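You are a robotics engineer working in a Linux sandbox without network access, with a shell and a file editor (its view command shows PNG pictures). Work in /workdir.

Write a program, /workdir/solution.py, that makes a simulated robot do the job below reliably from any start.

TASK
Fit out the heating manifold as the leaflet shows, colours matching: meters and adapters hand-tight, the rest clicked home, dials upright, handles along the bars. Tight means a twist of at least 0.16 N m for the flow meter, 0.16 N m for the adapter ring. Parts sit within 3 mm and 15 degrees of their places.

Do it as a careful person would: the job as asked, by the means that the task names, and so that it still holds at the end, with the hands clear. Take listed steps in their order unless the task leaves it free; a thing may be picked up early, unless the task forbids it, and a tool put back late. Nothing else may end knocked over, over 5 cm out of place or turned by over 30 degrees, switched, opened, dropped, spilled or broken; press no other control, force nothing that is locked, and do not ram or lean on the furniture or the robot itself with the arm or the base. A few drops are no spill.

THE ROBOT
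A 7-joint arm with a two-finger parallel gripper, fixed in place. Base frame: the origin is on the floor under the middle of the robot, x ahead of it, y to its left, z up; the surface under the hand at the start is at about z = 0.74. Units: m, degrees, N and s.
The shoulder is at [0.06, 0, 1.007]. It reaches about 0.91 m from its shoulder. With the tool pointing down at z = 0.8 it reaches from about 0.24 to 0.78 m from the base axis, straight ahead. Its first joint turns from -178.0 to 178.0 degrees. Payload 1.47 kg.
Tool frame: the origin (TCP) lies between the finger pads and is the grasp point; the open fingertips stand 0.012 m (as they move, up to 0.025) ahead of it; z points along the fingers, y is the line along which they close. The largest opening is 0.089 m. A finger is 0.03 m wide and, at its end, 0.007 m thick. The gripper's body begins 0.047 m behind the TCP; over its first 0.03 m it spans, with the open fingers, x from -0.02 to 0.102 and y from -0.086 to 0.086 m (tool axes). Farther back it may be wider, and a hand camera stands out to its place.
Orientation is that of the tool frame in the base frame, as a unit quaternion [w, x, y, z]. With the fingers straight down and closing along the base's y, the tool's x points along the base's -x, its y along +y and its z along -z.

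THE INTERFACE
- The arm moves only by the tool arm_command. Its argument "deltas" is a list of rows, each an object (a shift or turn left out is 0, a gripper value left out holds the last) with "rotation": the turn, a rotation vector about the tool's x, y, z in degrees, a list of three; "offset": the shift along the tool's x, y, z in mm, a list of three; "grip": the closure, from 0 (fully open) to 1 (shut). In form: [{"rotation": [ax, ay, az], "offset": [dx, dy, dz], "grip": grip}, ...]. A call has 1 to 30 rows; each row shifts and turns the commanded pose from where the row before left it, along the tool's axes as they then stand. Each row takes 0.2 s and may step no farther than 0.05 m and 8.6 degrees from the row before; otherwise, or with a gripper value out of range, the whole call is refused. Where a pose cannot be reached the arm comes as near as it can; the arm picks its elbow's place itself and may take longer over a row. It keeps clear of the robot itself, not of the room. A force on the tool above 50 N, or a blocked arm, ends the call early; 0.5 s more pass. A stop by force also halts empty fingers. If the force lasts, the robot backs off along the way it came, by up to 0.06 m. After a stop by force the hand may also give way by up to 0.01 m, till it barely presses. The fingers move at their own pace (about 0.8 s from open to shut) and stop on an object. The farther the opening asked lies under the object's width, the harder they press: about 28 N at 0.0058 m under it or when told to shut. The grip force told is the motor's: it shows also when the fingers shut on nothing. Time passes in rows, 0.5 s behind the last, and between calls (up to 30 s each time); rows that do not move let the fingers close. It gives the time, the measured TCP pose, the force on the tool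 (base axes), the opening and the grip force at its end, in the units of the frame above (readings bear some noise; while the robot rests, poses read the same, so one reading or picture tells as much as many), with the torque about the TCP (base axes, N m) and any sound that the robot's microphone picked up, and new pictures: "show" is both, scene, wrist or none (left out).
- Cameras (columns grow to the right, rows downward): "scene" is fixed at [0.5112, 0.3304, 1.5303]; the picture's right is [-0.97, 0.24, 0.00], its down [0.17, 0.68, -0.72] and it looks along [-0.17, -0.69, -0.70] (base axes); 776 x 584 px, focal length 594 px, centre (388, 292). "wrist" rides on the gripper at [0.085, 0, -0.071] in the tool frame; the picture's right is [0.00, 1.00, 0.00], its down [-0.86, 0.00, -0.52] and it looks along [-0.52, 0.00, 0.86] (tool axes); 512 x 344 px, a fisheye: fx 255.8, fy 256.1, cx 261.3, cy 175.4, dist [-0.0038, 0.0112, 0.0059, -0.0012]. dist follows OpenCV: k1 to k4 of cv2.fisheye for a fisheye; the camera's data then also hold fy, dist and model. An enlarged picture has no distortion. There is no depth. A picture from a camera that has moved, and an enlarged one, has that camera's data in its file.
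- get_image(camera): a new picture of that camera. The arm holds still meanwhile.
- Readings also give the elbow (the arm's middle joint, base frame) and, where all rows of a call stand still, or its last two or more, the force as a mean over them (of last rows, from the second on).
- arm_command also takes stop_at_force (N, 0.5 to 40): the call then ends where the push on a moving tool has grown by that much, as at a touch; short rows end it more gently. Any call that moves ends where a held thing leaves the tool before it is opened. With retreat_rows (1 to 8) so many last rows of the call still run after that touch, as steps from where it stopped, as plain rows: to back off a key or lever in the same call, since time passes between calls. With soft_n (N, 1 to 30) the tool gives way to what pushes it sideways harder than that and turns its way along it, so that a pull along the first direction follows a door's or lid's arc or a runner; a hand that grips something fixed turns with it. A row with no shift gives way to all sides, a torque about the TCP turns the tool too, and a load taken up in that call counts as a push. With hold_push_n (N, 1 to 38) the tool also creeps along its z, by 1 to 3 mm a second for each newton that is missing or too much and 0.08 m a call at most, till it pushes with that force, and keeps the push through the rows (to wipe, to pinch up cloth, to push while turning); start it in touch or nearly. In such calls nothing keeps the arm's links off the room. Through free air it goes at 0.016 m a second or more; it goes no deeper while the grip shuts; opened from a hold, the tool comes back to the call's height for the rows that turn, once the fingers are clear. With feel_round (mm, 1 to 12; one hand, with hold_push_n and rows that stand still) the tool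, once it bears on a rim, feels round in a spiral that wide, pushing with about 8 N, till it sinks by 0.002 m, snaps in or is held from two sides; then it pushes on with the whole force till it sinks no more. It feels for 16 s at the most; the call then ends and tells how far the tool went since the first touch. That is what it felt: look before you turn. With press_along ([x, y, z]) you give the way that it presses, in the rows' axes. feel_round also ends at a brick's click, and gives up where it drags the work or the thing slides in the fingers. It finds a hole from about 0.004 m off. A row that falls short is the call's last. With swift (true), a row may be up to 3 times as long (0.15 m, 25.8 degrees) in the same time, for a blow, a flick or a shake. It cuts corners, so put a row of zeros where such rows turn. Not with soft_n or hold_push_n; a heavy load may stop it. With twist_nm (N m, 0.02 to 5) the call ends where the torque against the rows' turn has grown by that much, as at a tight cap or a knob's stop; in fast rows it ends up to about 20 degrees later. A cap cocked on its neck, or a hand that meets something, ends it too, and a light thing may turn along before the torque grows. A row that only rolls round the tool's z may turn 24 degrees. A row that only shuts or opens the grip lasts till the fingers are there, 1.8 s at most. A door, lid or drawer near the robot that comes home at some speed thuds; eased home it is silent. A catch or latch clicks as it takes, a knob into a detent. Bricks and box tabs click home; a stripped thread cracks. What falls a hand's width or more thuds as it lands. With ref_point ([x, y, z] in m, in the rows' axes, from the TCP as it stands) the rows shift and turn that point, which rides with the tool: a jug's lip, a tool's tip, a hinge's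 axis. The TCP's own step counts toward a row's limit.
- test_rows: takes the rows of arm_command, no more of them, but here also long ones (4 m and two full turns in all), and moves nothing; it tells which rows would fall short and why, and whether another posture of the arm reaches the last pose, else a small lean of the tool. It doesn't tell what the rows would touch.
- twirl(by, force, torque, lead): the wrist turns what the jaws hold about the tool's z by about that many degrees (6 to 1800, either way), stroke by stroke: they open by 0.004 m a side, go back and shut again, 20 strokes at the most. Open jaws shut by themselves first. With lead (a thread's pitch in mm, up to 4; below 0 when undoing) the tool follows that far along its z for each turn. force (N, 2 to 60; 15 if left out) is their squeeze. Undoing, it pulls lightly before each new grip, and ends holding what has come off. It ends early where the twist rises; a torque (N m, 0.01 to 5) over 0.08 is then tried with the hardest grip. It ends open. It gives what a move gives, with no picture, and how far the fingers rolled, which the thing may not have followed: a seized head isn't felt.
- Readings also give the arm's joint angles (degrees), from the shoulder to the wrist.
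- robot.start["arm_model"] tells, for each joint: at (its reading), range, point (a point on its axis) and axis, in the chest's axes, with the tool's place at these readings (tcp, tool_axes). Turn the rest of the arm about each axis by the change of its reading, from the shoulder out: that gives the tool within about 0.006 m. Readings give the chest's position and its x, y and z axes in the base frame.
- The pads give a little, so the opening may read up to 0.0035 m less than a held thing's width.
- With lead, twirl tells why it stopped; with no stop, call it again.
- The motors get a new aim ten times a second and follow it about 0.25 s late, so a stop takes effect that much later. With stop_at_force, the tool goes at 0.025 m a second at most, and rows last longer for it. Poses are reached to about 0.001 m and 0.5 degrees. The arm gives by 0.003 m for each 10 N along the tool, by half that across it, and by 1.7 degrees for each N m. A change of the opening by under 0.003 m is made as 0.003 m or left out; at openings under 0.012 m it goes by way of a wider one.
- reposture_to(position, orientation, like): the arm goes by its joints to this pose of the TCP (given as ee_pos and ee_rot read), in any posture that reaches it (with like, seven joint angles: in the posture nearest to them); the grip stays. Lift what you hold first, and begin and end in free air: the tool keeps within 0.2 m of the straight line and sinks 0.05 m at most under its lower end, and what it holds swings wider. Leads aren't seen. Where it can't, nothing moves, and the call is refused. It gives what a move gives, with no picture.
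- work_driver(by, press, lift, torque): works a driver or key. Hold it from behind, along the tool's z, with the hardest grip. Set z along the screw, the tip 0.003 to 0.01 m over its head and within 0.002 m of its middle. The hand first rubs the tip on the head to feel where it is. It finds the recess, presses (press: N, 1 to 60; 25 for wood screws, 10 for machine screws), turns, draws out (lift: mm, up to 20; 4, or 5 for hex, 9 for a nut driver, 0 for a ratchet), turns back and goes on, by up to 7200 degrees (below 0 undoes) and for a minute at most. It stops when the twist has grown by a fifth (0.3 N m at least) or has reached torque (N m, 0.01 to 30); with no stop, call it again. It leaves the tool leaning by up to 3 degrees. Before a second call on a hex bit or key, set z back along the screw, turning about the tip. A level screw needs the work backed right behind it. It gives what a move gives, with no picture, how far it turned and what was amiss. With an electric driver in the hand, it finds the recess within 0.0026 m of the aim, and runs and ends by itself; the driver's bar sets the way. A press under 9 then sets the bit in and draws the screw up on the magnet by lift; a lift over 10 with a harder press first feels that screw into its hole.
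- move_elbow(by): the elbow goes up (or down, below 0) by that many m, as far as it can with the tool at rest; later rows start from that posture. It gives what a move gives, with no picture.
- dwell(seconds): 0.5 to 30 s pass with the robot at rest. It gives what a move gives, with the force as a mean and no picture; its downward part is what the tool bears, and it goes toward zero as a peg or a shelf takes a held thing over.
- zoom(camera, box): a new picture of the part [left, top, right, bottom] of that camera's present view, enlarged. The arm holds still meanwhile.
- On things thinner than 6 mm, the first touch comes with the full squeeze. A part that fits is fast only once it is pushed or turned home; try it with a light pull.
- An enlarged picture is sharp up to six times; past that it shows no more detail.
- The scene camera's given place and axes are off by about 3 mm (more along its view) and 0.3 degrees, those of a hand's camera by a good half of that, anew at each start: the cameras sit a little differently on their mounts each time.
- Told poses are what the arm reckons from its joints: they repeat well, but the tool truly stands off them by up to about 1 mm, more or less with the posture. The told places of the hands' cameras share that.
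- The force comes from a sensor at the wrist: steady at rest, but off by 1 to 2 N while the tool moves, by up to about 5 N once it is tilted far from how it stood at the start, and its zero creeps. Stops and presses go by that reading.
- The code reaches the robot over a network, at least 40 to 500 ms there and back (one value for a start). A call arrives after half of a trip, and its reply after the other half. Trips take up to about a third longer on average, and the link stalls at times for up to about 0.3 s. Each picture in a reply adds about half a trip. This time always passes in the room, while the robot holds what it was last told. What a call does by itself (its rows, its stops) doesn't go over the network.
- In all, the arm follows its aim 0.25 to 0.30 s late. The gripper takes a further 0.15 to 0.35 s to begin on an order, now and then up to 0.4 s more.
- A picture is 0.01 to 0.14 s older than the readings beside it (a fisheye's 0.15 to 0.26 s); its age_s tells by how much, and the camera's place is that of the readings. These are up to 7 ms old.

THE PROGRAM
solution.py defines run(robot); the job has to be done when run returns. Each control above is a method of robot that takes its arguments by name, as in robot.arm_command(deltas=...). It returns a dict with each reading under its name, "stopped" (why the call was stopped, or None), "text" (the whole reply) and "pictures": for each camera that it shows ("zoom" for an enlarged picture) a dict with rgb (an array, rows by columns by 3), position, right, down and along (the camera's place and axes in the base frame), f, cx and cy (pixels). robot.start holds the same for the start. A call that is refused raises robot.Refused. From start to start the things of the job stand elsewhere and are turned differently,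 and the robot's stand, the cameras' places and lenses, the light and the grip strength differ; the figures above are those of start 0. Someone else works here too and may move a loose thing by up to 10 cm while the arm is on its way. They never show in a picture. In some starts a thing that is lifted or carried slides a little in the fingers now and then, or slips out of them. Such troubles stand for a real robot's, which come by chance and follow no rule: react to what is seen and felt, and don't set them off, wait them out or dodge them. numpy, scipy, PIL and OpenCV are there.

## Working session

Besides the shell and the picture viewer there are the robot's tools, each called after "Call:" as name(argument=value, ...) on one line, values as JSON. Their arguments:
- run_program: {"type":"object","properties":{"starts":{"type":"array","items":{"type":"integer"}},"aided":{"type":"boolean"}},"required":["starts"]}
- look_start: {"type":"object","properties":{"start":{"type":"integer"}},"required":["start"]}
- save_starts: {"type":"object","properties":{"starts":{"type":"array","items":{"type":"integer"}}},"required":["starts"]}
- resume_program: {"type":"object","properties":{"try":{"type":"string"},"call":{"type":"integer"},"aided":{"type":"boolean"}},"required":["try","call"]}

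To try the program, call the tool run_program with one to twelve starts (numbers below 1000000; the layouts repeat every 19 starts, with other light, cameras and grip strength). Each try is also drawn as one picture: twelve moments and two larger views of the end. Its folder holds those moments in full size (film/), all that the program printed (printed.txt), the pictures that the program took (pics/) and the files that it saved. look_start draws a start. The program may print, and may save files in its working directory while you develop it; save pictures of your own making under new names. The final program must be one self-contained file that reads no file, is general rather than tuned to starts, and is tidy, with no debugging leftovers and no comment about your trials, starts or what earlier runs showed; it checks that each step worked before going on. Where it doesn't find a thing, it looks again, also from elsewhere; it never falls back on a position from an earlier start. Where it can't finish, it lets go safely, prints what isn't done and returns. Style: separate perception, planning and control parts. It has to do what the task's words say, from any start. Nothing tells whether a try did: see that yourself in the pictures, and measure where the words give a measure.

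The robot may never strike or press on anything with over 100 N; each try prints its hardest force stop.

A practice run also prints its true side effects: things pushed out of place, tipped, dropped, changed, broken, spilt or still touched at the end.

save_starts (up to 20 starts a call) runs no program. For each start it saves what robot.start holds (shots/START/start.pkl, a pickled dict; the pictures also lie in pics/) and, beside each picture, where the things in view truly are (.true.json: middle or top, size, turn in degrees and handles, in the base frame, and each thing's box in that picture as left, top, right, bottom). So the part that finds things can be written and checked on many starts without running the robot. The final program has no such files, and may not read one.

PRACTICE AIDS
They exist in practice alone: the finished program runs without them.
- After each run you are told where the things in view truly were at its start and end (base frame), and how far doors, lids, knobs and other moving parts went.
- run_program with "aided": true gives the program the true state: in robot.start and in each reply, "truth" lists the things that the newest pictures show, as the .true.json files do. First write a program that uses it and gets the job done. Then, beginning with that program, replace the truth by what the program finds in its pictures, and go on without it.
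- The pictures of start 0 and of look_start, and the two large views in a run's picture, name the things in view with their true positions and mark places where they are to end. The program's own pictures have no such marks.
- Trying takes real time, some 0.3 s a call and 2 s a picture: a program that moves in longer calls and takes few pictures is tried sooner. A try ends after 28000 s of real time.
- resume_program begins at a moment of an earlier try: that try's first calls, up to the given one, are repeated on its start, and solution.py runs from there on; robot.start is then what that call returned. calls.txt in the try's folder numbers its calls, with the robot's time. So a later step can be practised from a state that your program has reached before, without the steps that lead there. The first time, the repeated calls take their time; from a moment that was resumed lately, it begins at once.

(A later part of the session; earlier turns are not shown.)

```bash
cd /workdir && wc -l src/*.py && cat src/a_geometry.py src/b_models.py
```

```text
  267 src/a_geometry.py
  253 src/b_models.py
  515 src/c_perception.py
  384 src/d_planning.py
  106 src/e_control.py
  258 src/f_job.py
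 1783 total
"""Fits out a heating manifold as its leaflet shows.

The file runs from geometry and the models of the things, through perception,
planning and control, to the job itself. Lengths are in millimetres, angles in
degrees, and a pose is a 4 x 4 matrix in the robot's base frame.
"""
import itertools
from dataclasses import dataclass
from functools import cached_property, lru_cache, reduce

import cv2
import numpy as np
from numpy.linalg import inv, norm
from scipy.optimize import least_squares
from scipy.spatial import ConvexHull
from scipy.spatial.transform import Rotation


class Setback(Exception):
    """A step did not work; it may be tried again."""


# =============================================================================
# Geometry
# =============================================================================

UP = np.array([0.0, 0.0, 1.0])


def unit(vector):
    return vector / (norm(vector, axis=-1, keepdims=True) + 1e-12)


def ramp(value, low, high):
    """Goes from 0 at `low` to 1 at `high`."""
    return np.clip((value - low) / (high - low), 0, 1)


def wrap(angle):
    return (angle + 180) % 360 - 180


def bearing(vector):
    return np.degrees(np.arctan2(vector[..., 1], vector[..., 0]))


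def motion(steps):
    """Poses from rows of a shift (x, y, z) and a rotation vector."""
    steps = np.asarray(steps, float)
    poses = np.zeros(steps.shape[:-1] + (4, 4))
    turns = Rotation.from_rotvec(steps.reshape(-1, 6)[:, 3:], degrees=True)
    poses[..., :3, :3] = turns.as_matrix().reshape(steps.shape[:-1] + (3, 3))
    poses[..., :3, 3] = steps[..., :3]
    poses[..., 3, 3] = 1
    return poses


def steps_of(poses):
    """The inverse of `motion`."""
    turns = Rotation.from_matrix(poses[..., :3, :3].reshape(-1, 3, 3)).as_rotvec(degrees=True)
    return np.concatenate([poses[..., :3, 3], turns.reshape(poses.shape[:-2] + (3,))], -1)


def shift(x=0.0, y=0.0, z=0.0):
    return motion(np.stack(np.broadcast_arrays(x, y, z, 0, 0, 0), -1))


def turn(x=0.0, y=0.0, z=0.0):
    return motion(np.stack(np.broadcast_arrays(0, 0, 0, x, y, z), -1))


def moved_to(pose, origin):
    """The same orientation at another place."""
    pose = pose + np.zeros(np.shape(origin)[:-1] + (4, 4))
    pose[..., :3, 3] = origin
    return pose


def mapped(pose, points):
    """Points given in the frame `pose`, in that frame's parent."""
    points = np.asarray(points, float)
    if points.ndim == 1:
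        return pose[..., :3, :3] @ points + pose[..., :3, 3]
    return points @ pose[..., :3, :3].swapaxes(-1, -2) + pose[..., None, :3, 3]


def nudged(pose, steps, pivot):
    """The pose after small motions that are given in the frame `pivot`."""
    return pivot @ motion(steps) @ (inv(pivot) @ pose)


def lean_of(pose):
    """The angle between a pose's z axis and the vertical."""
    return np.degrees(np.arccos(np.clip(pose[..., 2, 2], -1, 1)))


def grid(*axes):
    return np.stack(np.meshgrid(*axes, indexing="ij"), -1).reshape(-1, len(axes))


def extremes(points):
    """Those of the points that can be the lowest."""
    return points[ConvexHull(points).vertices]


@dataclass
class Block:
    """A box, or with `round` set a cylinder along its z axis."""
    pose: np.ndarray
    half: np.ndarray
    round: bool = False
    colour: str = ""

    @classmethod
    def spanning(cls, xs, ys, zs, **more):
        ends = np.array([xs, ys, zs], float)
        return cls(shift(*ends.mean(1)), np.abs(ends[:, 1] - ends[:, 0]) / 2, **more)

    @classmethod
    def post(cls, x, y, radius, zs):
        return cls.spanning((x - radius, x + radius), (y - radius, y + radius), zs, round=True)

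    @property
    def top(self):
        return self.pose[2, 3] + self.half[2]

    def at(self, pose):
        return Block(pose @ self.pose, self.half, self.round, self.colour)

    def grown(self, margin):
        return Block(self.pose, self.half + margin, self.round, self.colour)

    def distance(self, points):
        """Signed distance from the surface."""
        x, y, z = np.abs(np.moveaxis((points - self.pose[:3, 3]) @ self.pose[:3, :3], -1, 0))
        if self.round:
            beyond = np.stack([np.hypot(x, y) - self.half[0], z - self.half[2]])
        else:
            beyond = np.stack([x - self.half[0], y - self.half[1], z - self.half[2]])
        return np.sqrt((np.maximum(beyond, 0) ** 2).sum(0)) + np.minimum(beyond.max(0), 0)

    def hides(self, points, eye):
        """Whether the box lies between the eye and each point."""
        back = inv(self.pose)
        start = mapped(back, eye)
        way = mapped(back, points) - start + 1e-9
        near, far = (-self.half - start) / way, (self.half - start) / way
        enters, leaves = np.minimum(near, far).max(-1), np.maximum(near, far).min(-1)
        return (enters < leaves) & (leaves > 0) & (enters < 1 - 0.3 / norm(way, axis=-1))

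    def surface(self, spacing):
        """Points on the surface, edges and corners included."""
        points = grid(*[np.linspace(-h, h, int(np.ceil(2 * h / spacing)) + 1) for h in self.half])
        points = points[(np.abs(points) > self.half - 1e-6).any(1)]
        if self.round:
            across = points[:, :2]
            across *= (np.abs(across).max(1) / (norm(across, axis=1) + 1e-9))[:, None]
        return mapped(self.pose, points)


class Lathe:
    """A body of revolution about a vertical axis.

    The outline runs through (radius, height, colour of the next stretch), outward
    along the bottom, up the outside and inward along the top.
    """
    CELL = 0.2

    def __init__(self, outline, x=0.0, y=0.0):
        self.corners = np.array([corner[:2] for corner in outline], float)
        self.colours = [corner[2] if len(corner) > 2 else "" for corner in outline]
        self.origin = np.array([x, y, 0.0])

    @cached_property
    def section(self):
        size = (self.corners.max(0) / self.CELL).astype(int) + 3
        filled = np.zeros(size[::-1], np.uint8)
        return cv2.fillPoly(filled, [np.round(self.corners / self.CELL).astype(np.int32)], 1) > 0

    def stretches(self):
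        return zip(self.corners, np.roll(self.corners, -1, 0), self.colours)

    def ring(self, radius, height, spacing):
        """Points round the axis and the outward directions there."""
        angles = np.linspace(0, 2 * np.pi, max(4, int(2 * np.pi * radius / spacing)), endpoint=False) + height
        outward = np.stack([np.cos(angles), np.sin(angles), 0 * angles], -1)
        return self.origin + radius * outward + height * UP, outward

    def hides(self, points, eye):
        along = np.array([0.9, 1.5, 2.5, 4, 6, 8, 11, 14, 18, 22, 27, 33, 40])[:, None, None]
        probes = points + along * unit(eye - points) - self.origin
        column = np.round(np.hypot(probes[..., 0], probes[..., 1]) / self.CELL + 1).astype(int)
        row = np.round(probes[..., 2] / self.CELL).astype(int)
        rows, columns = self.section.shape
        return (self.section[np.clip(row, 0, rows - 1), np.minimum(column, columns - 1)] & (row >= 0)).any(0)


class Shape:
    """What a camera sees of a thing: coloured surfaces and edges."""
    SPACING = 2.0

    def __init__(self, lathes, blocks=()):
        self.lathes, self.blocks = list(lathes), list(blocks)

    def hides(self, points, eye):
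        return np.any([piece.hides(points, eye) for piece in self.lathes + self.blocks], axis=0)

    @cached_property
    def skin(self):
        """Points of the coloured surfaces in a fixed random order, with normals, areas and colours."""
        patches = []
        for lathe in self.lathes:
            for start, end, colour in lathe.stretches():
                length = norm(end - start)
                rings = int(np.ceil(length / self.SPACING)) if colour else 0
                for share in (np.arange(rings) + 0.5) / max(rings, 1):
                    radius, height = start + share * (end - start)
                    points, outward = lathe.ring(radius, height, self.SPACING)
                    normals = ((end - start)[1] * outward - (end - start)[0] * UP) / length
                    patches.append((points, normals, 2 * np.pi * radius * length / rings, colour))
        for block in self.blocks:
            counts = np.ceil(2 * block.half / self.SPACING).astype(int)
            for axis, side in itertools.product(range(3), (-1, 1)) if block.colour else ():
                axes = [(np.arange(n) + 0.5) / n * 2 - 1 for n in counts]
                axes[axis] = [side]
                points = mapped(block.pose, grid(*axes) * block.half)
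                normals = np.tile(side * block.pose[:3, axis], (len(points), 1))
                patches.append((points, normals, 4 * block.half.prod() / block.half[axis], block.colour))
        columns = [np.concatenate(column) for column in zip(*[
            (points, normals, np.full(len(points), area / len(points)), np.full(len(points), COLOURS.index(colour)))
            for points, normals, area, colour in patches])]
        order = np.random.default_rng(0).permutation(len(columns[0]))
        return [column[order] for column in columns]

    @cached_property
    def creases(self):
        """Points on the sharp edges and the edges' directions there."""
        lines = []
        for lathe in self.lathes:
            for radius, height in lathe.corners[lathe.corners[:, 0] > 0]:
                points, outward = lathe.ring(radius, height, self.SPACING)
                lines.append((points, np.cross(UP, outward)))
        for block in (block for block in self.blocks if block.colour):
            for axis in range(3):
                axes = [[-h, h] for h in block.half]
                axes[axis] = np.arange(1 - block.half[axis], block.half[axis] - 0.5, self.SPACING)
                points = mapped(block.pose, grid(*axes))
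                lines.append((points, np.tile(block.pose[:3, axis], (len(points), 1))))
        return lines

    def edges(self, eye):
        """The creases and outlines that show from `eye`, as points and directions."""
        lines = list(self.creases)
        for lathe in self.lathes:
            toward = (eye - lathe.origin) * [1, 1, 0]
            for (radius, low), (upper, high), _ in lathe.stretches():
                if radius == upper and high - low > 2.5 and norm(toward) > 1.5 * radius:
                    swing = np.degrees(np.arccos(radius / norm(toward)))
                    heights = np.arange(low + 1, high - 0.5, self.SPACING / 2)[:, None] * UP
                    for side in (-swing, swing):
                        foot = lathe.origin + mapped(turn(z=side), radius * unit(toward))
                        lines.append((foot + heights, np.tile(UP, (len(heights), 1))))
        points, directions = (np.concatenate(column) for column in zip(*lines))
        shown = ~self.hides(points, eye)
        return points[shown], directions[shown]


# =============================================================================
# Models of the things
# =============================================================================

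TABLE = 740.0
COLOURS = ["red", "orange", "brass", "green", "blue", "purple", "white", "dark", "rim"]

# The manifold's frame lies on the table between the middle ports, with x along the
# bars toward the vent and y from the return bar to the flow bar.
PORTS = (-62.0, 0.0, 62.0)
VENT_PORT, WELLS, STEMS = 124.0, -112.0, -165.0
FLOW, RETURN = 45.0, -45.0
BAR_TOP = {FLOW: 84.0, RETURN: 52.0}
BENCH = Block.spanning((-660, 560), (-325, 330), (-100, 100))
BACK_OF_BENCH = Block.spanning((-800, 800), (315, 600), (0, 100))
WOODWORK = [Block.spanning((-199.5, 165.5), (-82.5, 82.5), (0, 10.5)),
            Block.spanning((203.4, 237.4), (-84, 128), (0, 18)),
            Block.spanning((-273.5, -239.3), (8, 116), (0, 20))]


def manifold_shape():
    port = [(8.3, 84), (12, 84, "brass"), (12, 95.3, "brass"), (9.8, 95.3, "brass"), (8.3, 93.8)]
    valve = [(0, 52), (13.9, 52, "brass"), (13.9, 62, "brass"), (12.6, 63.3, "brass"), (0, 63.3)]
    lathes = [Lathe(port, x, FLOW) for x in PORTS + (VENT_PORT,)] + [Lathe(valve, x, RETURN) for x in PORTS]
    blocks = []
    for y, top in BAR_TOP.items():
        well = [(4.35, top), (8.45, top), (8.45, top + 17.4), (5.4, top + 17.4), (4.35, top + 16.4)]
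        lathes.append(Lathe(well, WELLS, y))
        blocks += [Block.spanning((-139, 142.5), (y - 17, y + 17), (top - 32, top - 0.5)),
                   Block.spanning((STEMS - 4, STEMS + 4), (y - 4, y + 4), (top + 5, top + 15.8), colour="brass"),
                   Block.spanning((STEMS - 2.8, STEMS + 2.8), (y - 2.8, y + 2.8), (top + 16.9, top + 17), colour="brass")]
    return Shape(lathes, blocks)


def pipework():
    """The bars with all that belongs to them, as blocks to keep clear of."""
    blocks = []
    for y, top in BAR_TOP.items():
        blocks += [Block.spanning((-139, 142.5), (y - 17, y + 17), (top - 34, top)),
                   Block.spanning((-204, -139), (y - 15, y + 15), (top - 34, top - 2)),
                   Block.post(WELLS, y, 8.5, (top, top + 17.5)), Block.post(STEMS, y, 7.5, (top - 2, top + 17))]
        blocks += [Block.spanning((x - 10, x + 10), (y - 32, y), (top - 27, top - 7)) for x in PORTS]
        blocks += [Block.spanning((x - 11, x + 11), (y - 22, y + 22), (0, top - 12)) for x in (-85, 100)]
    blocks += [Block.post(x, FLOW, 12, (84, 95.5)) for x in PORTS + (VENT_PORT,)]
    return blocks + [Block.post(x, RETURN, 14, (52, 68)) for x in PORTS]


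MANIFOLD = manifold_shape()
PIPEWORK = pipework()

# The leaflet's frame lies in the middle of its lower edge, with y up the sheet.
LEAFLET_LEAN = 60.0
SHEET = Block.spanning((-212, 212), (0, 303), (-0.1, 0), colour="white")
PLAN_PANEL = Block.spanning((24, 177), (10.5, 80), (0, 0.1), colour="brass")
PLAN_VALVES = [(82.0, 25.5), (108.0, 25.5), (134.0, 25.5)]


@dataclass
class Hold:
    """A way to pinch a part: at this height on its axis, across it or along the named axis."""
    height: float
    width: float
    closing: str = "across"
    dip: float = 9.0    # how far the fingertips should reach past that point
    cost: float = 0.0
    side: float = 0.0   # how far the point lies off the axis, along x

    @property
    def point(self):
        return np.array([self.side, 0, self.height])


@dataclass(eq=False)
class Kind:
    """A sort of part. Its frame lies in the middle of its bottom, with z up its axis."""
    name: str
    shape: Shape
    colour: str       # the colour that gives it away ...
    anchor: float     # ... and the height on its axis round which that colour lies
    hull: list        # blocks that hold it
    rests: tuple      # the leans at which it can lie
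    holds: list       # the first one is that for fitting it
    count: int = 1
    straddle: float = 0.0  # the opening at which the fingertips bear on its top
    facings: tuple = ()    # the turns about its axis at which it may be fitted, if not any
    wobble: float = 4.0    # the lean from which it still drops upright

    @cached_property
    def outline(self):
        return np.concatenate([block.surface(4) for block in self.hull])

    @cached_property
    def extremes(self):
        return extremes(self.outline)

    @cached_property
    def height(self):
        return self.outline[:, 2].max()

    @property
    def lies(self):
        """Whether it is likelier to lie than to stand."""
        return self.colour == "brass" or bool(self.shape.blocks)

    def resting(self, lean):
        """Its pose when it rests at that lean toward x, with its anchor over the origin."""
        pose = turn(y=lean) @ turn(z=90) @ shift(z=-self.anchor)
        return shift(z=-mapped(pose, self.outline)[:, 2].min()) @ pose


def stack(*tiers):
    return [Block.post(0, 0, radius, (low, high)) for radius, low, high in tiers]


def actuator(colour):
    outline = [(17.4, 0), (21, 0), (21, 8, colour), (21, 41, colour), (18.5, 47, colour), (8, 47), (8, 50, "white"), (0, 50)]
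    return Kind(f"{colour} actuator", Shape([Lathe(outline)]), colour, 30, stack((21, 0, 47), (8, 47, 50)), (0, 90, 180),
                [Hold(30, 42, dip=14), Hold(25, 50, "z", cost=2)], straddle=21)


def thermometer(colour):
    outline = [(0, 0), (4, 0), (4, 17, colour), (19, 17, colour), (19, 30.6, colour), (17.8, 32, colour),
               (16.3, 32, "white"), (0, 32)]
    return Kind(f"{colour} thermometer", Shape([Lathe(outline)]), colour, 25, stack((4, 0, 17), (19, 17, 32)), (0, 49, 90, 180),
                [Hold(26, 38, dip=7)], straddle=27, facings=(0,))


def handle(colour):
    bar = Block.spanning((-25.7, 25.7), (-4.7, 4.7), (13.2, 27.7), colour=colour)
    hub = Lathe([(6, 0, colour), (10, 0, colour), (10, 14, colour), (6, 14)])
    return Kind(f"{colour} handle", Shape([hub], [bar]), colour, 18, stack((10, 0, 14)) + [bar], (0, 108, 180),
                [Hold(22, 10, "y", dip=6), Hold(21, 52, "x", dip=7), Hold(14, 28, "z", cost=3), Hold(4, 20, "x", cost=4),
                 Hold(20.5, 15, "z", cost=3, side=21), Hold(20.5, 15, "z", cost=3, side=-21)], facings=(0, 180), wobble=12)


METER = Kind("flow meter", Shape([Lathe(
    [(0, 0, "brass"), (7.9, 0, "brass"), (7.9, 10.5, "brass"), (13, 10.5, "brass"), (13, 23, "brass"), (9, 23, "white"),
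     (9, 58, "red"), (9, 61, "white"), (9, 62, "white"), (6.5, 65, "white"), (0, 65)])]),
    "brass", 15, stack((7.9, 0, 10.5), (13, 10.5, 23), (9, 23, 63), (6.5, 63, 65)), (0, 96),
    [Hold(17, 26, dip=5), Hold(44, 18, cost=0.7), Hold(32.5, 65, "z", cost=1.5)], count=3)
VENT = Kind("air vent", Shape([Lathe(
    [(0, 0, "brass"), (6.8, 0, "brass"), (7.8, 1, "brass"), (7.8, 10, "brass"), (14, 10, "brass"), (16, 12, "brass"), (16, 47, "brass"),
     (13, 50, "brass"), (4.8, 50, "dark"), (4.8, 58, "dark"), (0, 58)])]),
    "brass", 29, stack((7.8, 0, 10), (16, 10, 50), (4.8, 50, 58)), (0, 90),
    [Hold(32, 32, dip=12), Hold(29, 58, "z", cost=1.5)], straddle=13)
COLLAR = Kind("locking collar", Shape([Lathe(
    [(13.4, 0, "red"), (16, 0, "red"), (16, 16, "red"), (9.3, 16), (9.3, 12), (13.4, 12)])]),
    "red", 10, stack((16, 0, 16)), (0, 90, 180), [Hold(10, 32, dip=7), Hold(8, 16, "z", cost=2)], count=3, straddle=21.5, wobble=15)
ADAPTER = Kind("adapter ring", Shape([Lathe(
    [(14.3, 0, "rim"), (21, 0, "dark"), (21, 10, "dark"), (17, 10, "dark"), (17, 19, "rim"), (14.3, 19, "dark")])]),
    "dark", 10, stack((21, 0, 10), (17, 10, 19)), (0, 90, 114, 180), [Hold(7, 42, dip=5.2), Hold(9.5, 19, "z", cost=2)],
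    count=3, wobble=15)
ACTUATORS = {colour: actuator(colour) for colour in ("green", "orange", "purple")}
THERMOMETERS = {FLOW: thermometer("red"), RETURN: thermometer("blue")}
HANDLES = {FLOW: handle("red"), RETURN: handle("blue")}
KINDS = [METER, COLLAR, ADAPTER, *ACTUATORS.values(), VENT, *THERMOMETERS.values(), *HANDLES.values()]


@dataclass(eq=False)
class Part:
    kind: Kind
    pose: np.ndarray
    match: float = 1.0
    age: int = 0   # the number of looks since it was seen

    @property
    def middle(self):
        return mapped(self.pose, UP * self.kind.height / 2)

    @property
    def upright(self):
        return lean_of(self.pose) < 20

    def pivot(self):
        """A level frame in its middle, with x the way it leans."""
        return moved_to(turn(z=bearing(self.pose[:3, 2])), self.middle)

    def obstacles(self):
        """Blocks that hold it and reach down to the table."""
        blocks = []
        on_end = abs(self.pose[2, 2]) > 0.97
        for block in self.kind.hull:
            level = turn(z=bearing(self.pose[:3, 0 if on_end else 2]))
            points = mapped(inv(level) @ self.pose, block.surface(6))
            low, high = points.min(0), points.max(0)
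            blocks.append(Block.spanning(*zip([low[0], low[1], TABLE], high), round=block.round and on_end).at(level))
        return blocks


@dataclass(eq=False)
class Seat:
    """A place on the manifold and the kind of part that belongs there."""
    kind: Kind
    x: float
    y: float
    home: float     # the height of the part's bottom when it is home,
    rest: float     # ... when it rests there unfastened
    mouth: float    # ... and when it first meets the seat
    on: "Seat" = None
    screwed: bool = False
    done: bool = False

    def __str__(self):
        return f"{self.kind.name} on the {'flow' if self.y == FLOW else 'return'} bar at {self.x:.0f} mm"

    def pose(self, manifold, height=None):
        return manifold @ shift(self.x, self.y, self.home if height is None else height)


def seats_in_order(actuator_colours):
    """The leaflet's steps."""
    meters = [Seat(METER, x, FLOW, 85.3, 90.7, 95.3, screwed=True) for x in PORTS]
    collars = [Seat(COLLAR, seat.x, FLOW, 96, 97, 150, on=seat) for seat in meters]
    adapters = [Seat(ADAPTER, x, RETURN, 52.3, 56.5, 63.3, screwed=True) for x in PORTS]
    actuators = [Seat(ACTUATORS[colour], seat.x, RETURN, 62, 63, 71.5, on=seat) for colour, seat in zip(actuator_colours, adapters)]
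    vent = Seat(VENT, VENT_PORT, FLOW, 85.3, 87, 95.3)
    thermometers = [Seat(THERMOMETERS[y], WELLS, y, top + 2, top + 8, top + 17.4) for y, top in BAR_TOP.items()]
    handles = [Seat(HANDLES[y], STEMS, y, top + 5, top + 6, top + 17) for y, top in BAR_TOP.items()]
    return meters + collars + adapters + actuators + [vent] + thermometers + handles


THREAD_LEAD = 1.5
WIDEST = 89.0
LENS = shift(84.8, 0, -70.6) @ turn(y=-31.1) @ turn(z=90)


def finger_reach(opening):
    """How far the fingertips stand ahead of the TCP."""
    return np.sqrt(54.9 ** 2 - (opening / 2 - 9) ** 2) - 29.9


def finger_blocks(opening):
    """The fingers and their linkage in the tool's frame."""
    def link(start, end, width, thickness):
        way = np.subtract(end, start)
        pose = shift(0, *np.add(start, end) / 2) @ turn(x=bearing(way))
        return Block(pose, np.array([width, norm(way) + thickness, thickness]) / 2)

    half, tip = opening / 2, finger_reach(opening)
    joint, pivot = np.array([half + 26, tip - 61]), np.array([35, -91])
    corner = pivot + mapped(turn(z=-19), np.append(joint - pivot, 0))[:2] * 0.96
    finger = [Block.spanning((-15, 15), (half, half + 7), (tip - 40, tip)),
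              link((half + 10, tip - 10.5), joint + [1.5, 0], 15, 7), link((half + 11, tip - 46), (20, -76), 31, 13),
              link((half + 11, tip - 46), joint, 20, 13), link(joint, corner, 13, 12), link(corner, pivot, 13, 12)]
    return finger + [block.at(turn(z=180)) for block in finger]


HAND_BODY = [Block.spanning((-21, 21), (-52, 52), (-90, -47)), Block.spanning((-38, 38), (-52, 52), (-170, -90)),
             Block.spanning((-58, -30), (-18, 18), (-130, -86)), Block.post(0, 0, 44, (-290, -160))]
HAND_CAMERA = [Block.spanning((-14, 14), (-14, 14), (-26, 1)).at(LENS),
               Block.spanning((-6, 6), (0, 75), (-20, -6)).at(LENS)]
```

```bash
cd /workdir && cat src/e_control.py src/f_job.py dev/lim.py dev/trace.py dev/build.py
```

```text
# =============================================================================
# Control
# =============================================================================

class Arm:
    """The arm and the gripper, commanded by poses."""
    STRIDE, SWING, ROLL = 40.0, 8.0, 22.0

    def __init__(self, robot):
        self.robot = robot
        self.note(robot.start)
        self.aim = self.pose

    def note(self, reply):
        self.pose = shift(*1000 * np.array(reply["ee_pos"]))
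        self.pose[:3, :3] = Rotation.from_quat(np.roll(reply["ee_rot"], -1)).as_matrix()
        self.joints = np.array(reply["joint angles"])
        self.opening = 1000 * reply["width"]
        self.force = np.array(reply.get("mean force") or reply["wrist_force"])
        self.twist = reply["moment"][2]
        self.snapped = any(sound in str(reply.get("heard")) for sound in ("snap", "click"))

    def command(self, steps, opening=None, **options):
        """Runs steps given in the tool's frame, and returns whether anything stopped them."""
        for first in range(0, len(steps), 30):
            some = np.array(steps[first:first + 30], float)
            rows = [{"offset": step[:3].tolist(), "rotation": step[3:].tolist()} for step in some]
            if opening is not None:
                rows[0]["grip"] = float(np.clip(1 - opening / WIDEST, 0, 1))
            reply = self.robot.arm_command(deltas=rows, **options)
            self.note(reply)
            self.aim = reduce(np.matmul, motion(some), self.aim)
            if reply["stopped"] or "hold_push_n" in options or "soft_n" in options:
                self.aim = self.pose
            if reply["stopped"]:
                return True
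        return False

    def steps_to(self, start, goal, stride=STRIDE):
        """Equal steps along the straight way between two poses."""
        way = steps_of(inv(start) @ goal)
        count = int(np.ceil(max(norm(way[:3]) / stride, norm(way[3:]) / self.SWING, 1e-6)))
        poses = start @ motion(np.linspace(0, 1, count + 1)[:, None] * way)
        return list(steps_of(inv(poses[:-1]) @ poses[1:]))

    def slide(self, goal, stride=STRIDE, opening=None):
        if self.command(self.steps_to(self.aim, goal, stride), opening):
            raise Setback("the arm was stopped on its way")

    def travel(self, route, goal, opening=None):
        """Rises to the route, follows it, and sinks to the goal."""
        steps, last, pause = self.steps_to(self.aim, route[0], 30), route[0], [np.zeros(6)]
        steps += pause
        for pose, following in zip(route[1:], list(route[2:]) + [None]):
            way = np.full(6, np.inf) if following is None else steps_of(inv(last) @ following)
            if norm(way[:3]) > self.STRIDE or norm(way[3:]) > self.SWING:
                steps, last = steps + self.steps_to(last, pose), pose
        if self.command(steps + pause + self.steps_to(last, goal, 25) + pause, opening):
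            raise Setback("the arm was stopped on its way")

    def touch(self, goal, stride, force):
        """Moves toward the goal till the tool meets something, and returns whether it did."""
        return self.command(self.steps_to(self.aim, goal, stride), stop_at_force=force)

    def grip(self, opening):
        self.command([np.zeros(6)], opening)

    def press(self, force, **options):
        """Pushes along the tool for a second."""
        self.command([np.zeros(6)] * 5, hold_push_n=force, **(options or {"soft_n": 3}))

    def roll(self, angle, advance=0.0, **options):
        """Turns about the tool's axis, clockwise from above, and returns whether that was stopped."""
        count = int(np.ceil(abs(angle) / self.ROLL))
        return self.command([np.array([0, 0, advance, 0, 0, angle]) / count] * count, **options)

    def reposture(self, pose, joints):
        reply = self.robot.reposture_to(position=(pose[:3, 3] / 1000).tolist(), like=joints.tolist(),
                                        orientation=np.roll(Rotation.from_matrix(pose[:3, :3]).as_quat(), 1).tolist())
        self.note(reply)
        self.aim = self.pose


class HandCamera:
    """Takes pictures with the camera on the gripper."""

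    def __init__(self, robot, arm):
        self.robot, self.arm = robot, arm
        self.fisheye = View(robot.start["pictures"]["wrist"])
        self.mount, self.grey = np.eye(4), None

    def view(self, picture, screens):
        hand = [block.at(self.arm.pose) for block in finger_blocks(self.arm.opening) + HAND_BODY[:1]]
        return View(picture, self.mount, self.grey, hand + list(screens))

    def whole(self, screens=()):
        return self.view(self.robot.get_image(camera="wrist")["pictures"]["wrist"], screens)

    def zoom(self, target, size, screens=()):
        """An enlarged picture of a square, of that many of the camera's pixels, round a point."""
        middle = self.fisheye.pixels(mapped(inv(self.arm.pose @ LENS @ self.mount), target))
        middle = np.clip(middle, size / 2, np.array(self.fisheye.rgb.shape[1::-1]) - size / 2)
        box = np.concatenate([middle - size / 2, middle + size / 2]).astype(int).tolist()
        return self.view(self.robot.zoom(camera="wrist", box=box)["pictures"]["zoom"], screens)


# =============================================================================
# The job
# =============================================================================

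class Fitter:
    """Surveys the bench and fits the parts one by one."""
    TIGHT = 0.25
    ATTEMPTS = 8

    def __init__(self, robot):
        self.robot = robot
        self.arm = Arm(robot)
        self.camera = HandCamera(robot, self.arm)
        self.kinematics = Kinematics(robot.start)
        self.bench = self.planner = None
        self.held = None
        self.seats = []

    # ---- Getting about

    def go(self, goal, opening=None):
        self.planner.joints = self.arm.joints
        openings = {round(self.arm.opening), round(self.arm.opening if opening is None else opening)}
        self.arm.travel(self.planner.route(self.arm.aim, goal, openings, self.held and self.held.carried), goal, opening)
        self.planner.joints = self.arm.joints
        self.check_grip()

    def rise(self, height):
        self.arm.slide(shift(z=height) @ self.arm.aim, 20)

    # ---- Looking

    def find_manifold(self):
        rough, fit = spot_manifold(View(self.robot.start["pictures"]["scene"]))
        self.bench = Bench(rough)
        self.planner = Planner(self.kinematics, self.bench)
        views = []
        for x, y, heading in ((-20, 0, 180), (-90, 0, 180), (0, -10, 90), (70, 0, 0), (-10, 10, -45)):
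            self.go(rough @ shift(x, y, 195) @ hand_pose(heading, 0), WIDEST)
            views.append(self.camera.zoom(mapped(rough, [x - 20 * np.cos(np.radians(heading)), 0, 80]), 256))
        self.bench.manifold, self.camera.mount, found = calibrate(views, rough)

    def read_leaflet(self):
        self.go(moved_to(self.bench.manifold @ hand_pose(90, 70) @ LENS, mapped(self.bench.manifold, [30, 70, 330])) @ inv(LENS))
        leaflet = find_leaflet(self.camera.whole(), self.bench.manifold)
        self.bench.leaflet = leaflet
        return read_actuator_order(self.camera.zoom(mapped(leaflet, PLAN_PANEL.pose[:3, 3]), 200), leaflet)

    def look_down(self, target, height):
        self.go(self.planner.viewpoint(target, height), WIDEST)
        return self.camera.zoom(target, 256, self.bench.screens())

    def survey(self):
        places = mapped(self.bench.manifold, [(0, 100, 0), (-340, 90, 0), (-340, -120, 0), (0, -130, 0), (340, -120, 0), (340, 90, 0)])
        views = [self.look_down(place, 420) for place in places]
        if self.camera.grey is None:
            self.camera.grey = np.median([view.grey for view in views], 0)
        for view in views:
            view.grey = self.camera.grey
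            self.bench.take_in(view)

    def nearest(self, parts, kind, place):
        return min((part for part in parts if part.kind is kind), key=lambda part: norm(part.middle - place), default=None)

    def sight(self, part):
        """The part as it shows now, from here or else from higher up."""
        seen = self.nearest(self.bench.take_in(self.camera.zoom(part.middle, 280, self.bench.screens())), part.kind, part.middle)
        seen = seen or self.nearest(self.bench.take_in(self.look_down(part.middle * [1, 1, 0] + TABLE * UP, 330)), part.kind, part.middle)
        if seen is None:
            if part in self.bench.loose:
                self.bench.loose.remove(part)
            raise Setback(f"the {part.kind.name} is not where it was")
        return seen

    def check_grip(self):
        if self.held and self.arm.opening < self.held.hold.width - 5:
            raise Setback(f"the {self.held.carried.kind.name} slipped out of the fingers")

    def look_at_held(self):
        """Measures how the part lies between the fingers."""
        tool, carried = self.arm.pose, self.held.carried
        part = Part(carried.kind, tool @ carried.pose)
        view = self.camera.zoom(part.middle, 190)
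        seen = find_in_hand(view, part, moved_to(tool, mapped(part.pose, self.held.hold.point)))
        self.held.carried = Part(carried.kind, inv(tool) @ with_dial_read(view, seen).pose, seen.match)

    # ---- Handling loose parts

    def take(self, part, seat):
        """Picks a part up for its next move toward the seat."""
        for looks in range(5):
            grasp = self.planner.move_for(part, seat)
            if grasp is None:
                raise Setback(f"there is no way to grasp the {part.kind.name}")
            hover = shift(z=Planner.HOVER) @ grasp.tool
            way = steps_of(inv(self.arm.aim) @ hover)
            if looks and norm(way[:3]) < 15 and norm(way[3:]) < 15:
                break
            self.go(hover, WIDEST)
            self.planner.favoured = grasp.tool
            part = self.sight(part)
        self.planner.favoured = None
        self.arm.slide(hover, opening=grasp.opening)
        self.arm.grip(grasp.opening)
        self.planner.shunned.append(grasp.tool)
        if self.arm.touch(grasp.tool, 4, 5):
            raise Setback(f"the hand met something on its way down to the {part.kind.name}")
        self.arm.grip(0)
        if abs(self.arm.opening - grasp.hold.width + 1) > 4:
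            self.arm.grip(grasp.opening)
            raise Setback(f"the fingers did not close on the {part.kind.name}")
        self.planner.shunned.pop()
        self.bench.loose.remove(part)
        self.held = grasp

    def release(self, gap=8):
        self.arm.grip(min(self.held.hold.width + 2 * gap, WIDEST))
        self.held = None

    def set_down(self, lean, seat):
        kind, width = self.held.carried.kind, self.held.hold.width
        tool = self.planner.placing(self.held.carried, width, lean, seat, self.arm.pose[:3, 3])
        spot = mapped(tool, self.held.carried.middle)
        self.go(shift(z=40) @ tool)
        self.look_at_held()
        tool = self.planner.lowered(self.held.carried, width, lean, heading_of(tool), spot)
        self.arm.slide(shift(z=30) @ tool)
        if self.arm.touch(shift(z=4) @ tool, 4, 5) or not self.arm.touch(shift(z=-5) @ tool, 0.8, 2.5):
            pass
        self.check_grip()
        part = Part(kind, came_to_rest(Part(kind, self.arm.pose @ self.held.carried.pose), lean), 0.6)
        self.release()
        self.bench.loose.append(part)
        self.rise(30)
        return part

    def fetch(self, seat):
        """Gets a part for the seat into the hand, upright and held from above."""
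        if not self.bench.of_kind(seat.kind):
            self.survey()
        parts = self.bench.of_kind(seat.kind)
        if not parts:
            raise Setback(f"no {seat.kind.name} is to be seen")
        part = min(parts, key=lambda part: norm(part.middle - seat.pose(self.bench.manifold)[:3, 3]) + 300 * (not part.upright))
        for _ in range(6):
            self.take(part, seat)
            if self.held.lean is None:
                return
            part = self.set_down(self.held.lean, seat)
        raise Setback(f"the {seat.kind.name} does not come to stand")

    # ---- Fitting

    def tool_at(self, seat, manifold, heading, height):
        """The tool's pose at which the held part stands upright on the seat's axis at that height."""
        carried = self.held.carried.pose
        return seat.pose(manifold, height) @ turn(z=heading + bearing((hand_pose(0, 0) @ carried)[:3, 0])) @ inv(carried)

    def held_height(self, manifold):
        return (inv(manifold) @ self.arm.pose @ self.held.carried.pose)[2, 3]

    def insert(self, seat):
        """Brings the held part onto its seat, and returns the manifold's pose as seen from there."""
        manifold, opening = self.bench.manifold, seat.kind.holds[0].width + 7

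        def heading():
            if seat.screwed:
                return self.planner.sweep(seat, opening)[0]
            return self.planner.seat_heading(seat, self.planner.seat_costs(seat, opening), self.held.carried.pose[None])[0][0]

        self.go(self.tool_at(seat, manifold, heading(), seat.mouth + 36))
        self.look_at_held()
        held = [block.at(self.arm.pose @ self.held.carried.pose) for block in seat.kind.hull]
        fitted = [block.at(part.pose) for part in self.bench.fitted for block in part.kind.hull]
        manifold = refit_manifold(self.camera.zoom(seat.pose(manifold, BAR_TOP[seat.y] + 10)[:3, 3], 200, held + fitted), manifold)
        facing = heading()
        self.arm.slide(self.tool_at(seat, manifold, facing, seat.mouth + 5), 12)
        self.arm.touch(self.tool_at(seat, manifold, facing, seat.rest - 3), 1.5 if seat.mouth < seat.rest + 20 else 2.5, 3)
        if self.held_height(manifold) > seat.rest + 2:
            self.arm.press(8, feel_round=3)
            self.arm.press(1)
        self.check_grip()
        if self.held_height(manifold) > seat.rest + 2:
            raise Setback(f"the {seat.kind.name} does not go onto its seat")
        return manifold

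    def click(self, seat, manifold):
        for force in (10, 16, 22, 28, 33):
            self.arm.press(force)
            if self.arm.snapped:
                break
        snapped = self.arm.snapped
        self.arm.press(1)
        self.release(4)
        if not snapped:
            raise Setback(f"the {seat.kind.name} did not click")

    def screw(self, seat, manifold):
        opening = seat.kind.holds[0].width + 7
        first, last = self.planner.sweep(seat, opening)
        sweep, slack = first - last, self.arm.twist
        axis = seat.pose(manifold)
        poses = nudged(self.arm.aim, np.outer(np.linspace(0, -sweep, int(sweep / 8) + 2), np.eye(6)[5]), axis)
        stopped = self.arm.command(steps_of(inv(poses[:-1]) @ poses[1:]), hold_push_n=4, twist_nm=0.12)
        self.arm.press(1)
        turned = sweep
        while not stopped and turned < 1900:
            self.arm.grip(opening)
            self.arm.slide(moved_to(manifold @ hand_pose(last, 0), np.append(axis[:2, 3], self.arm.aim[2, 3])))
            self.arm.roll(-sweep)
            self.arm.grip(0)
            stopped = self.arm.roll(sweep, sweep * THREAD_LEAD / 360, twist_nm=0.1)
            turned += sweep
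        for _ in range(12):
            if self.arm.twist - slack > self.TIGHT:
                break
            self.arm.command([[0, 0, 0, 0, 0, 3], np.zeros(6)])
        tight = self.arm.twist - slack > self.TIGHT
        self.release(3.5)
        if not tight:
            raise Setback(f"the {seat.kind.name} does not get tight")

    def fit(self, seat):
        self.fetch(seat)
        manifold = self.insert(seat)
        (self.screw if seat.screwed else self.click)(seat, manifold)
        part = Part(seat.kind, seat.pose(self.bench.manifold))
        self.bench.fitted.append(part)
        seat.done = True
        self.rise(70)
        find_seated(self.camera.zoom(part.middle, 150), Part(seat.kind, seat.pose(manifold, seat.home - 1)))

    def recover(self, seat):
        self.planner.favoured = None
        if self.held and self.arm.opening < self.held.hold.width - 5:
            self.held = None
        self.rise(60)
        if self.held:
            self.set_down(0 if self.held.lean is None else self.held.lean, seat)

    def work(self):
        self.find_manifold()
        colours = self.read_leaflet()
        self.survey()
        self.seats = seats_in_order(colours)
        for seat in self.seats:
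            for _ in range(self.ATTEMPTS):
                try:
                    self.fit(seat)
                    break
                except Setback as setback:
                    print(f"{seat}: {setback}")
                    self.recover(seat)
        self.rise(60)


def run(robot):
    Fitter(robot).work()
_seats=seats_in_order
def seats_in_order(c): s=_seats(c); return [s[k] for k in (1,4,7,10,12,13,15)]
Fitter.ATTEMPTS=2
# ---- development only: logs every call and step to log.txt / log.pkl
import pickle, time, traceback
np.set_printoptions(precision=1, suppress=True, linewidth=220)
class Tap:
    def __init__(s, robot):
        s.r=robot; s.start=robot.start; s.Refused=robot.Refused; s.calls=[]; s.f=open('log.txt','w'); s.truth=[]; s.fit=None; s.t=0; s.events=[]
    def say(s,*a): print(*a,file=s.f,flush=True)
    def local(s,p):
        b=s.fit and s.fit.bench
        return mapped(inv(b.manifold),np.array(p)*1000) if b else np.array(p)*1000
    def __getattr__(s,name):
        def call(**kw):
            try: r=getattr(s.r,name)(**kw)
            except s.Refused as e:
                s.calls.append((name,kw,str(e))); s.say('   REFUSED',name,e); raise
            s.calls.append((name,kw,{k:({c:{a:b for a,b in p.items() if a!='rgb'} for c,p in v.items()} if k=='pictures' else v) for k,v in r.items() if k!='text'}))
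            s.t=r.get('time',s.t)
            if r.get('pictures'): s.truth=r.get('truth') or []
            o={k:v for k,v in kw.items() if k not in('deltas','like','position','orientation','camera')}
            if 'deltas' in kw:
                o['n']=len(kw['deltas'])
                if 'grip' in kw['deltas'][0]: o['g']=round(89*(1-kw['deltas'][0]['grip']))
            if name in('zoom','get_image'): s.say('   #%d'%len(s.calls),name)
            else: s.say('   #%d t%.0f'%(len(s.calls),s.t),name[:7] if name!='arm_command' else '',' '.join('%s=%s'%(k[:5],v) for k,v in o.items()),s.local(r['ee_pos']),'F',np.array(r.get('mean force') or r['wrist_force']),'Mz',r['moment'][2],'w%.1f'%(r['width']*1000),'j7 %.0f'%r['joint angles'][6],r.get('heard') or '',(r['stopped'] or '')[:110])
            return r
        return call
    def true(s,part):
        c=[t for t in s.truth if t['name'].replace(' valve','')==part.kind.name]
        if not c: return ''
        t=min(c,key=lambda t:norm(np.array(t['centre'])*1000-part.middle))
        return 'TRUE-est %s tilt %s yaw %s(est %.0f)'%((np.array(t['centre'])*1000-part.middle)@s.fit.bench.manifold[:3,:3],t['tilt'],t['yaw'],bearing(part.pose[:3,0]))
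def _hook(owner,name,after,before=None):
    get=(lambda: owner[name]) if isinstance(owner,dict) else (lambda: getattr(owner,name)); f=get()
    def g(*a,**k):
        if before: before(*a,**k)
        r=f(*a,**k)
        if after: after(r,*a,**k)
        return r
    owner.__setitem__(name,g) if isinstance(owner,dict) else setattr(owner,name,g)
def _install(T):
    G=globals(); P=lambda p:'%s %s lean %.0f m%.2f'%(p.kind.name,T.local(p.middle/1000),lean_of(p.pose),p.match)
    _hook(Fitter,'__init__',lambda r,s,*a:setattr(T,'fit',s))
    _hook(Fitter,'fit',None,lambda s,seat:T.say('SEAT',seat,'call',len(T.calls),'t',T.t))
    _hook(G,'calibrate',lambda r,*a:T.say('CAL',np.round(steps_of(r[0]),2).tolist(),np.round(steps_of(r[1]),2).tolist(),r[2]))
    _hook(Fitter,'survey',lambda r,s,*a,**k:T.say('SURVEY',len(s.bench.loose),'\n      '.join(P(p) for p in s.bench.loose)))
    _hook(Fitter,'sight',lambda r,s,p:T.say('  sight',P(r),'moved %.1f'%norm(r.middle-p.middle),T.true(r)))
    _hook(Fitter,'take',lambda r,s,*a:T.say('  took',s.held.hold,'tilt %.0f'%np.degrees(np.arcsin(s.held.tool[2,0])),'lean',s.held.lean,'cost %.1f'%s.held.cost,'open',s.held.opening))
    def ih(r,v,p,pinch,*a):
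        T.say('  inhand',steps_of(inv(pinch)@r.pose@inv(p.pose)@pinch),'m%.2f'%r.match,'lean %.0f'%lean_of(r.pose),T.true(r))
        T.events.append(('inhand',len(T.calls),p.kind.name,p.pose,r.pose,pinch,T.fit.arm.opening))
    _hook(G,'find_in_hand',ih)
    _hook(G,'refit_manifold',lambda r,v,m,*a:T.say('  refit',steps_of(inv(m)@r)[:3]))
    def fs(r,v,p,*a):
        T.say('  seated',P(r),'bottom %.1f'%(r.pose[2,3]-T.fit.bench.manifold[2,3]),T.true(r)); T.events.append(('seated',len(T.calls),p.kind.name,p.pose,r.pose,None,T.fit.arm.opening))
    _hook(G,'find_seated',fs)
    _hook(Setback,'__init__',lambda r,s,*a:T.say('SETBACK',*a,'call',len(T.calls)))
_run=run
def run(robot):
    T=Tap(robot); _install(T); t0=time.time()
    try: _run(T)
    except Exception: traceback.print_exc(limit=-3); T.say(traceback.format_exc())
    finally:
        F=T.fit
        pickle.dump(dict(calls=T.calls,events=T.events,start={k:v for k,v in T.start.items()},manifold=F.bench and F.bench.manifold,mount=F.camera.mount,grey=F.camera.grey),open('log.pkl','wb'))
        print('done %d/16, calls %d, sim %.0f s, real %.0f s, cpu %.0f s'%(sum(s.done for s in F.seats),len(T.calls),T.t,time.time()-t0,time.process_time()))
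import glob,sys
def source(): return ''.join(open(f).read() for f in sorted(glob.glob('/workdir/src/*.py'))).rstrip()+'\n'
open('/workdir/dev/sol.py','w').write(source())
if __name__=='__main__':
    open('/workdir/solution.py','w').write(source()+''.join('\n\n'+open(f).read() for f in sys.argv[1:]))
```

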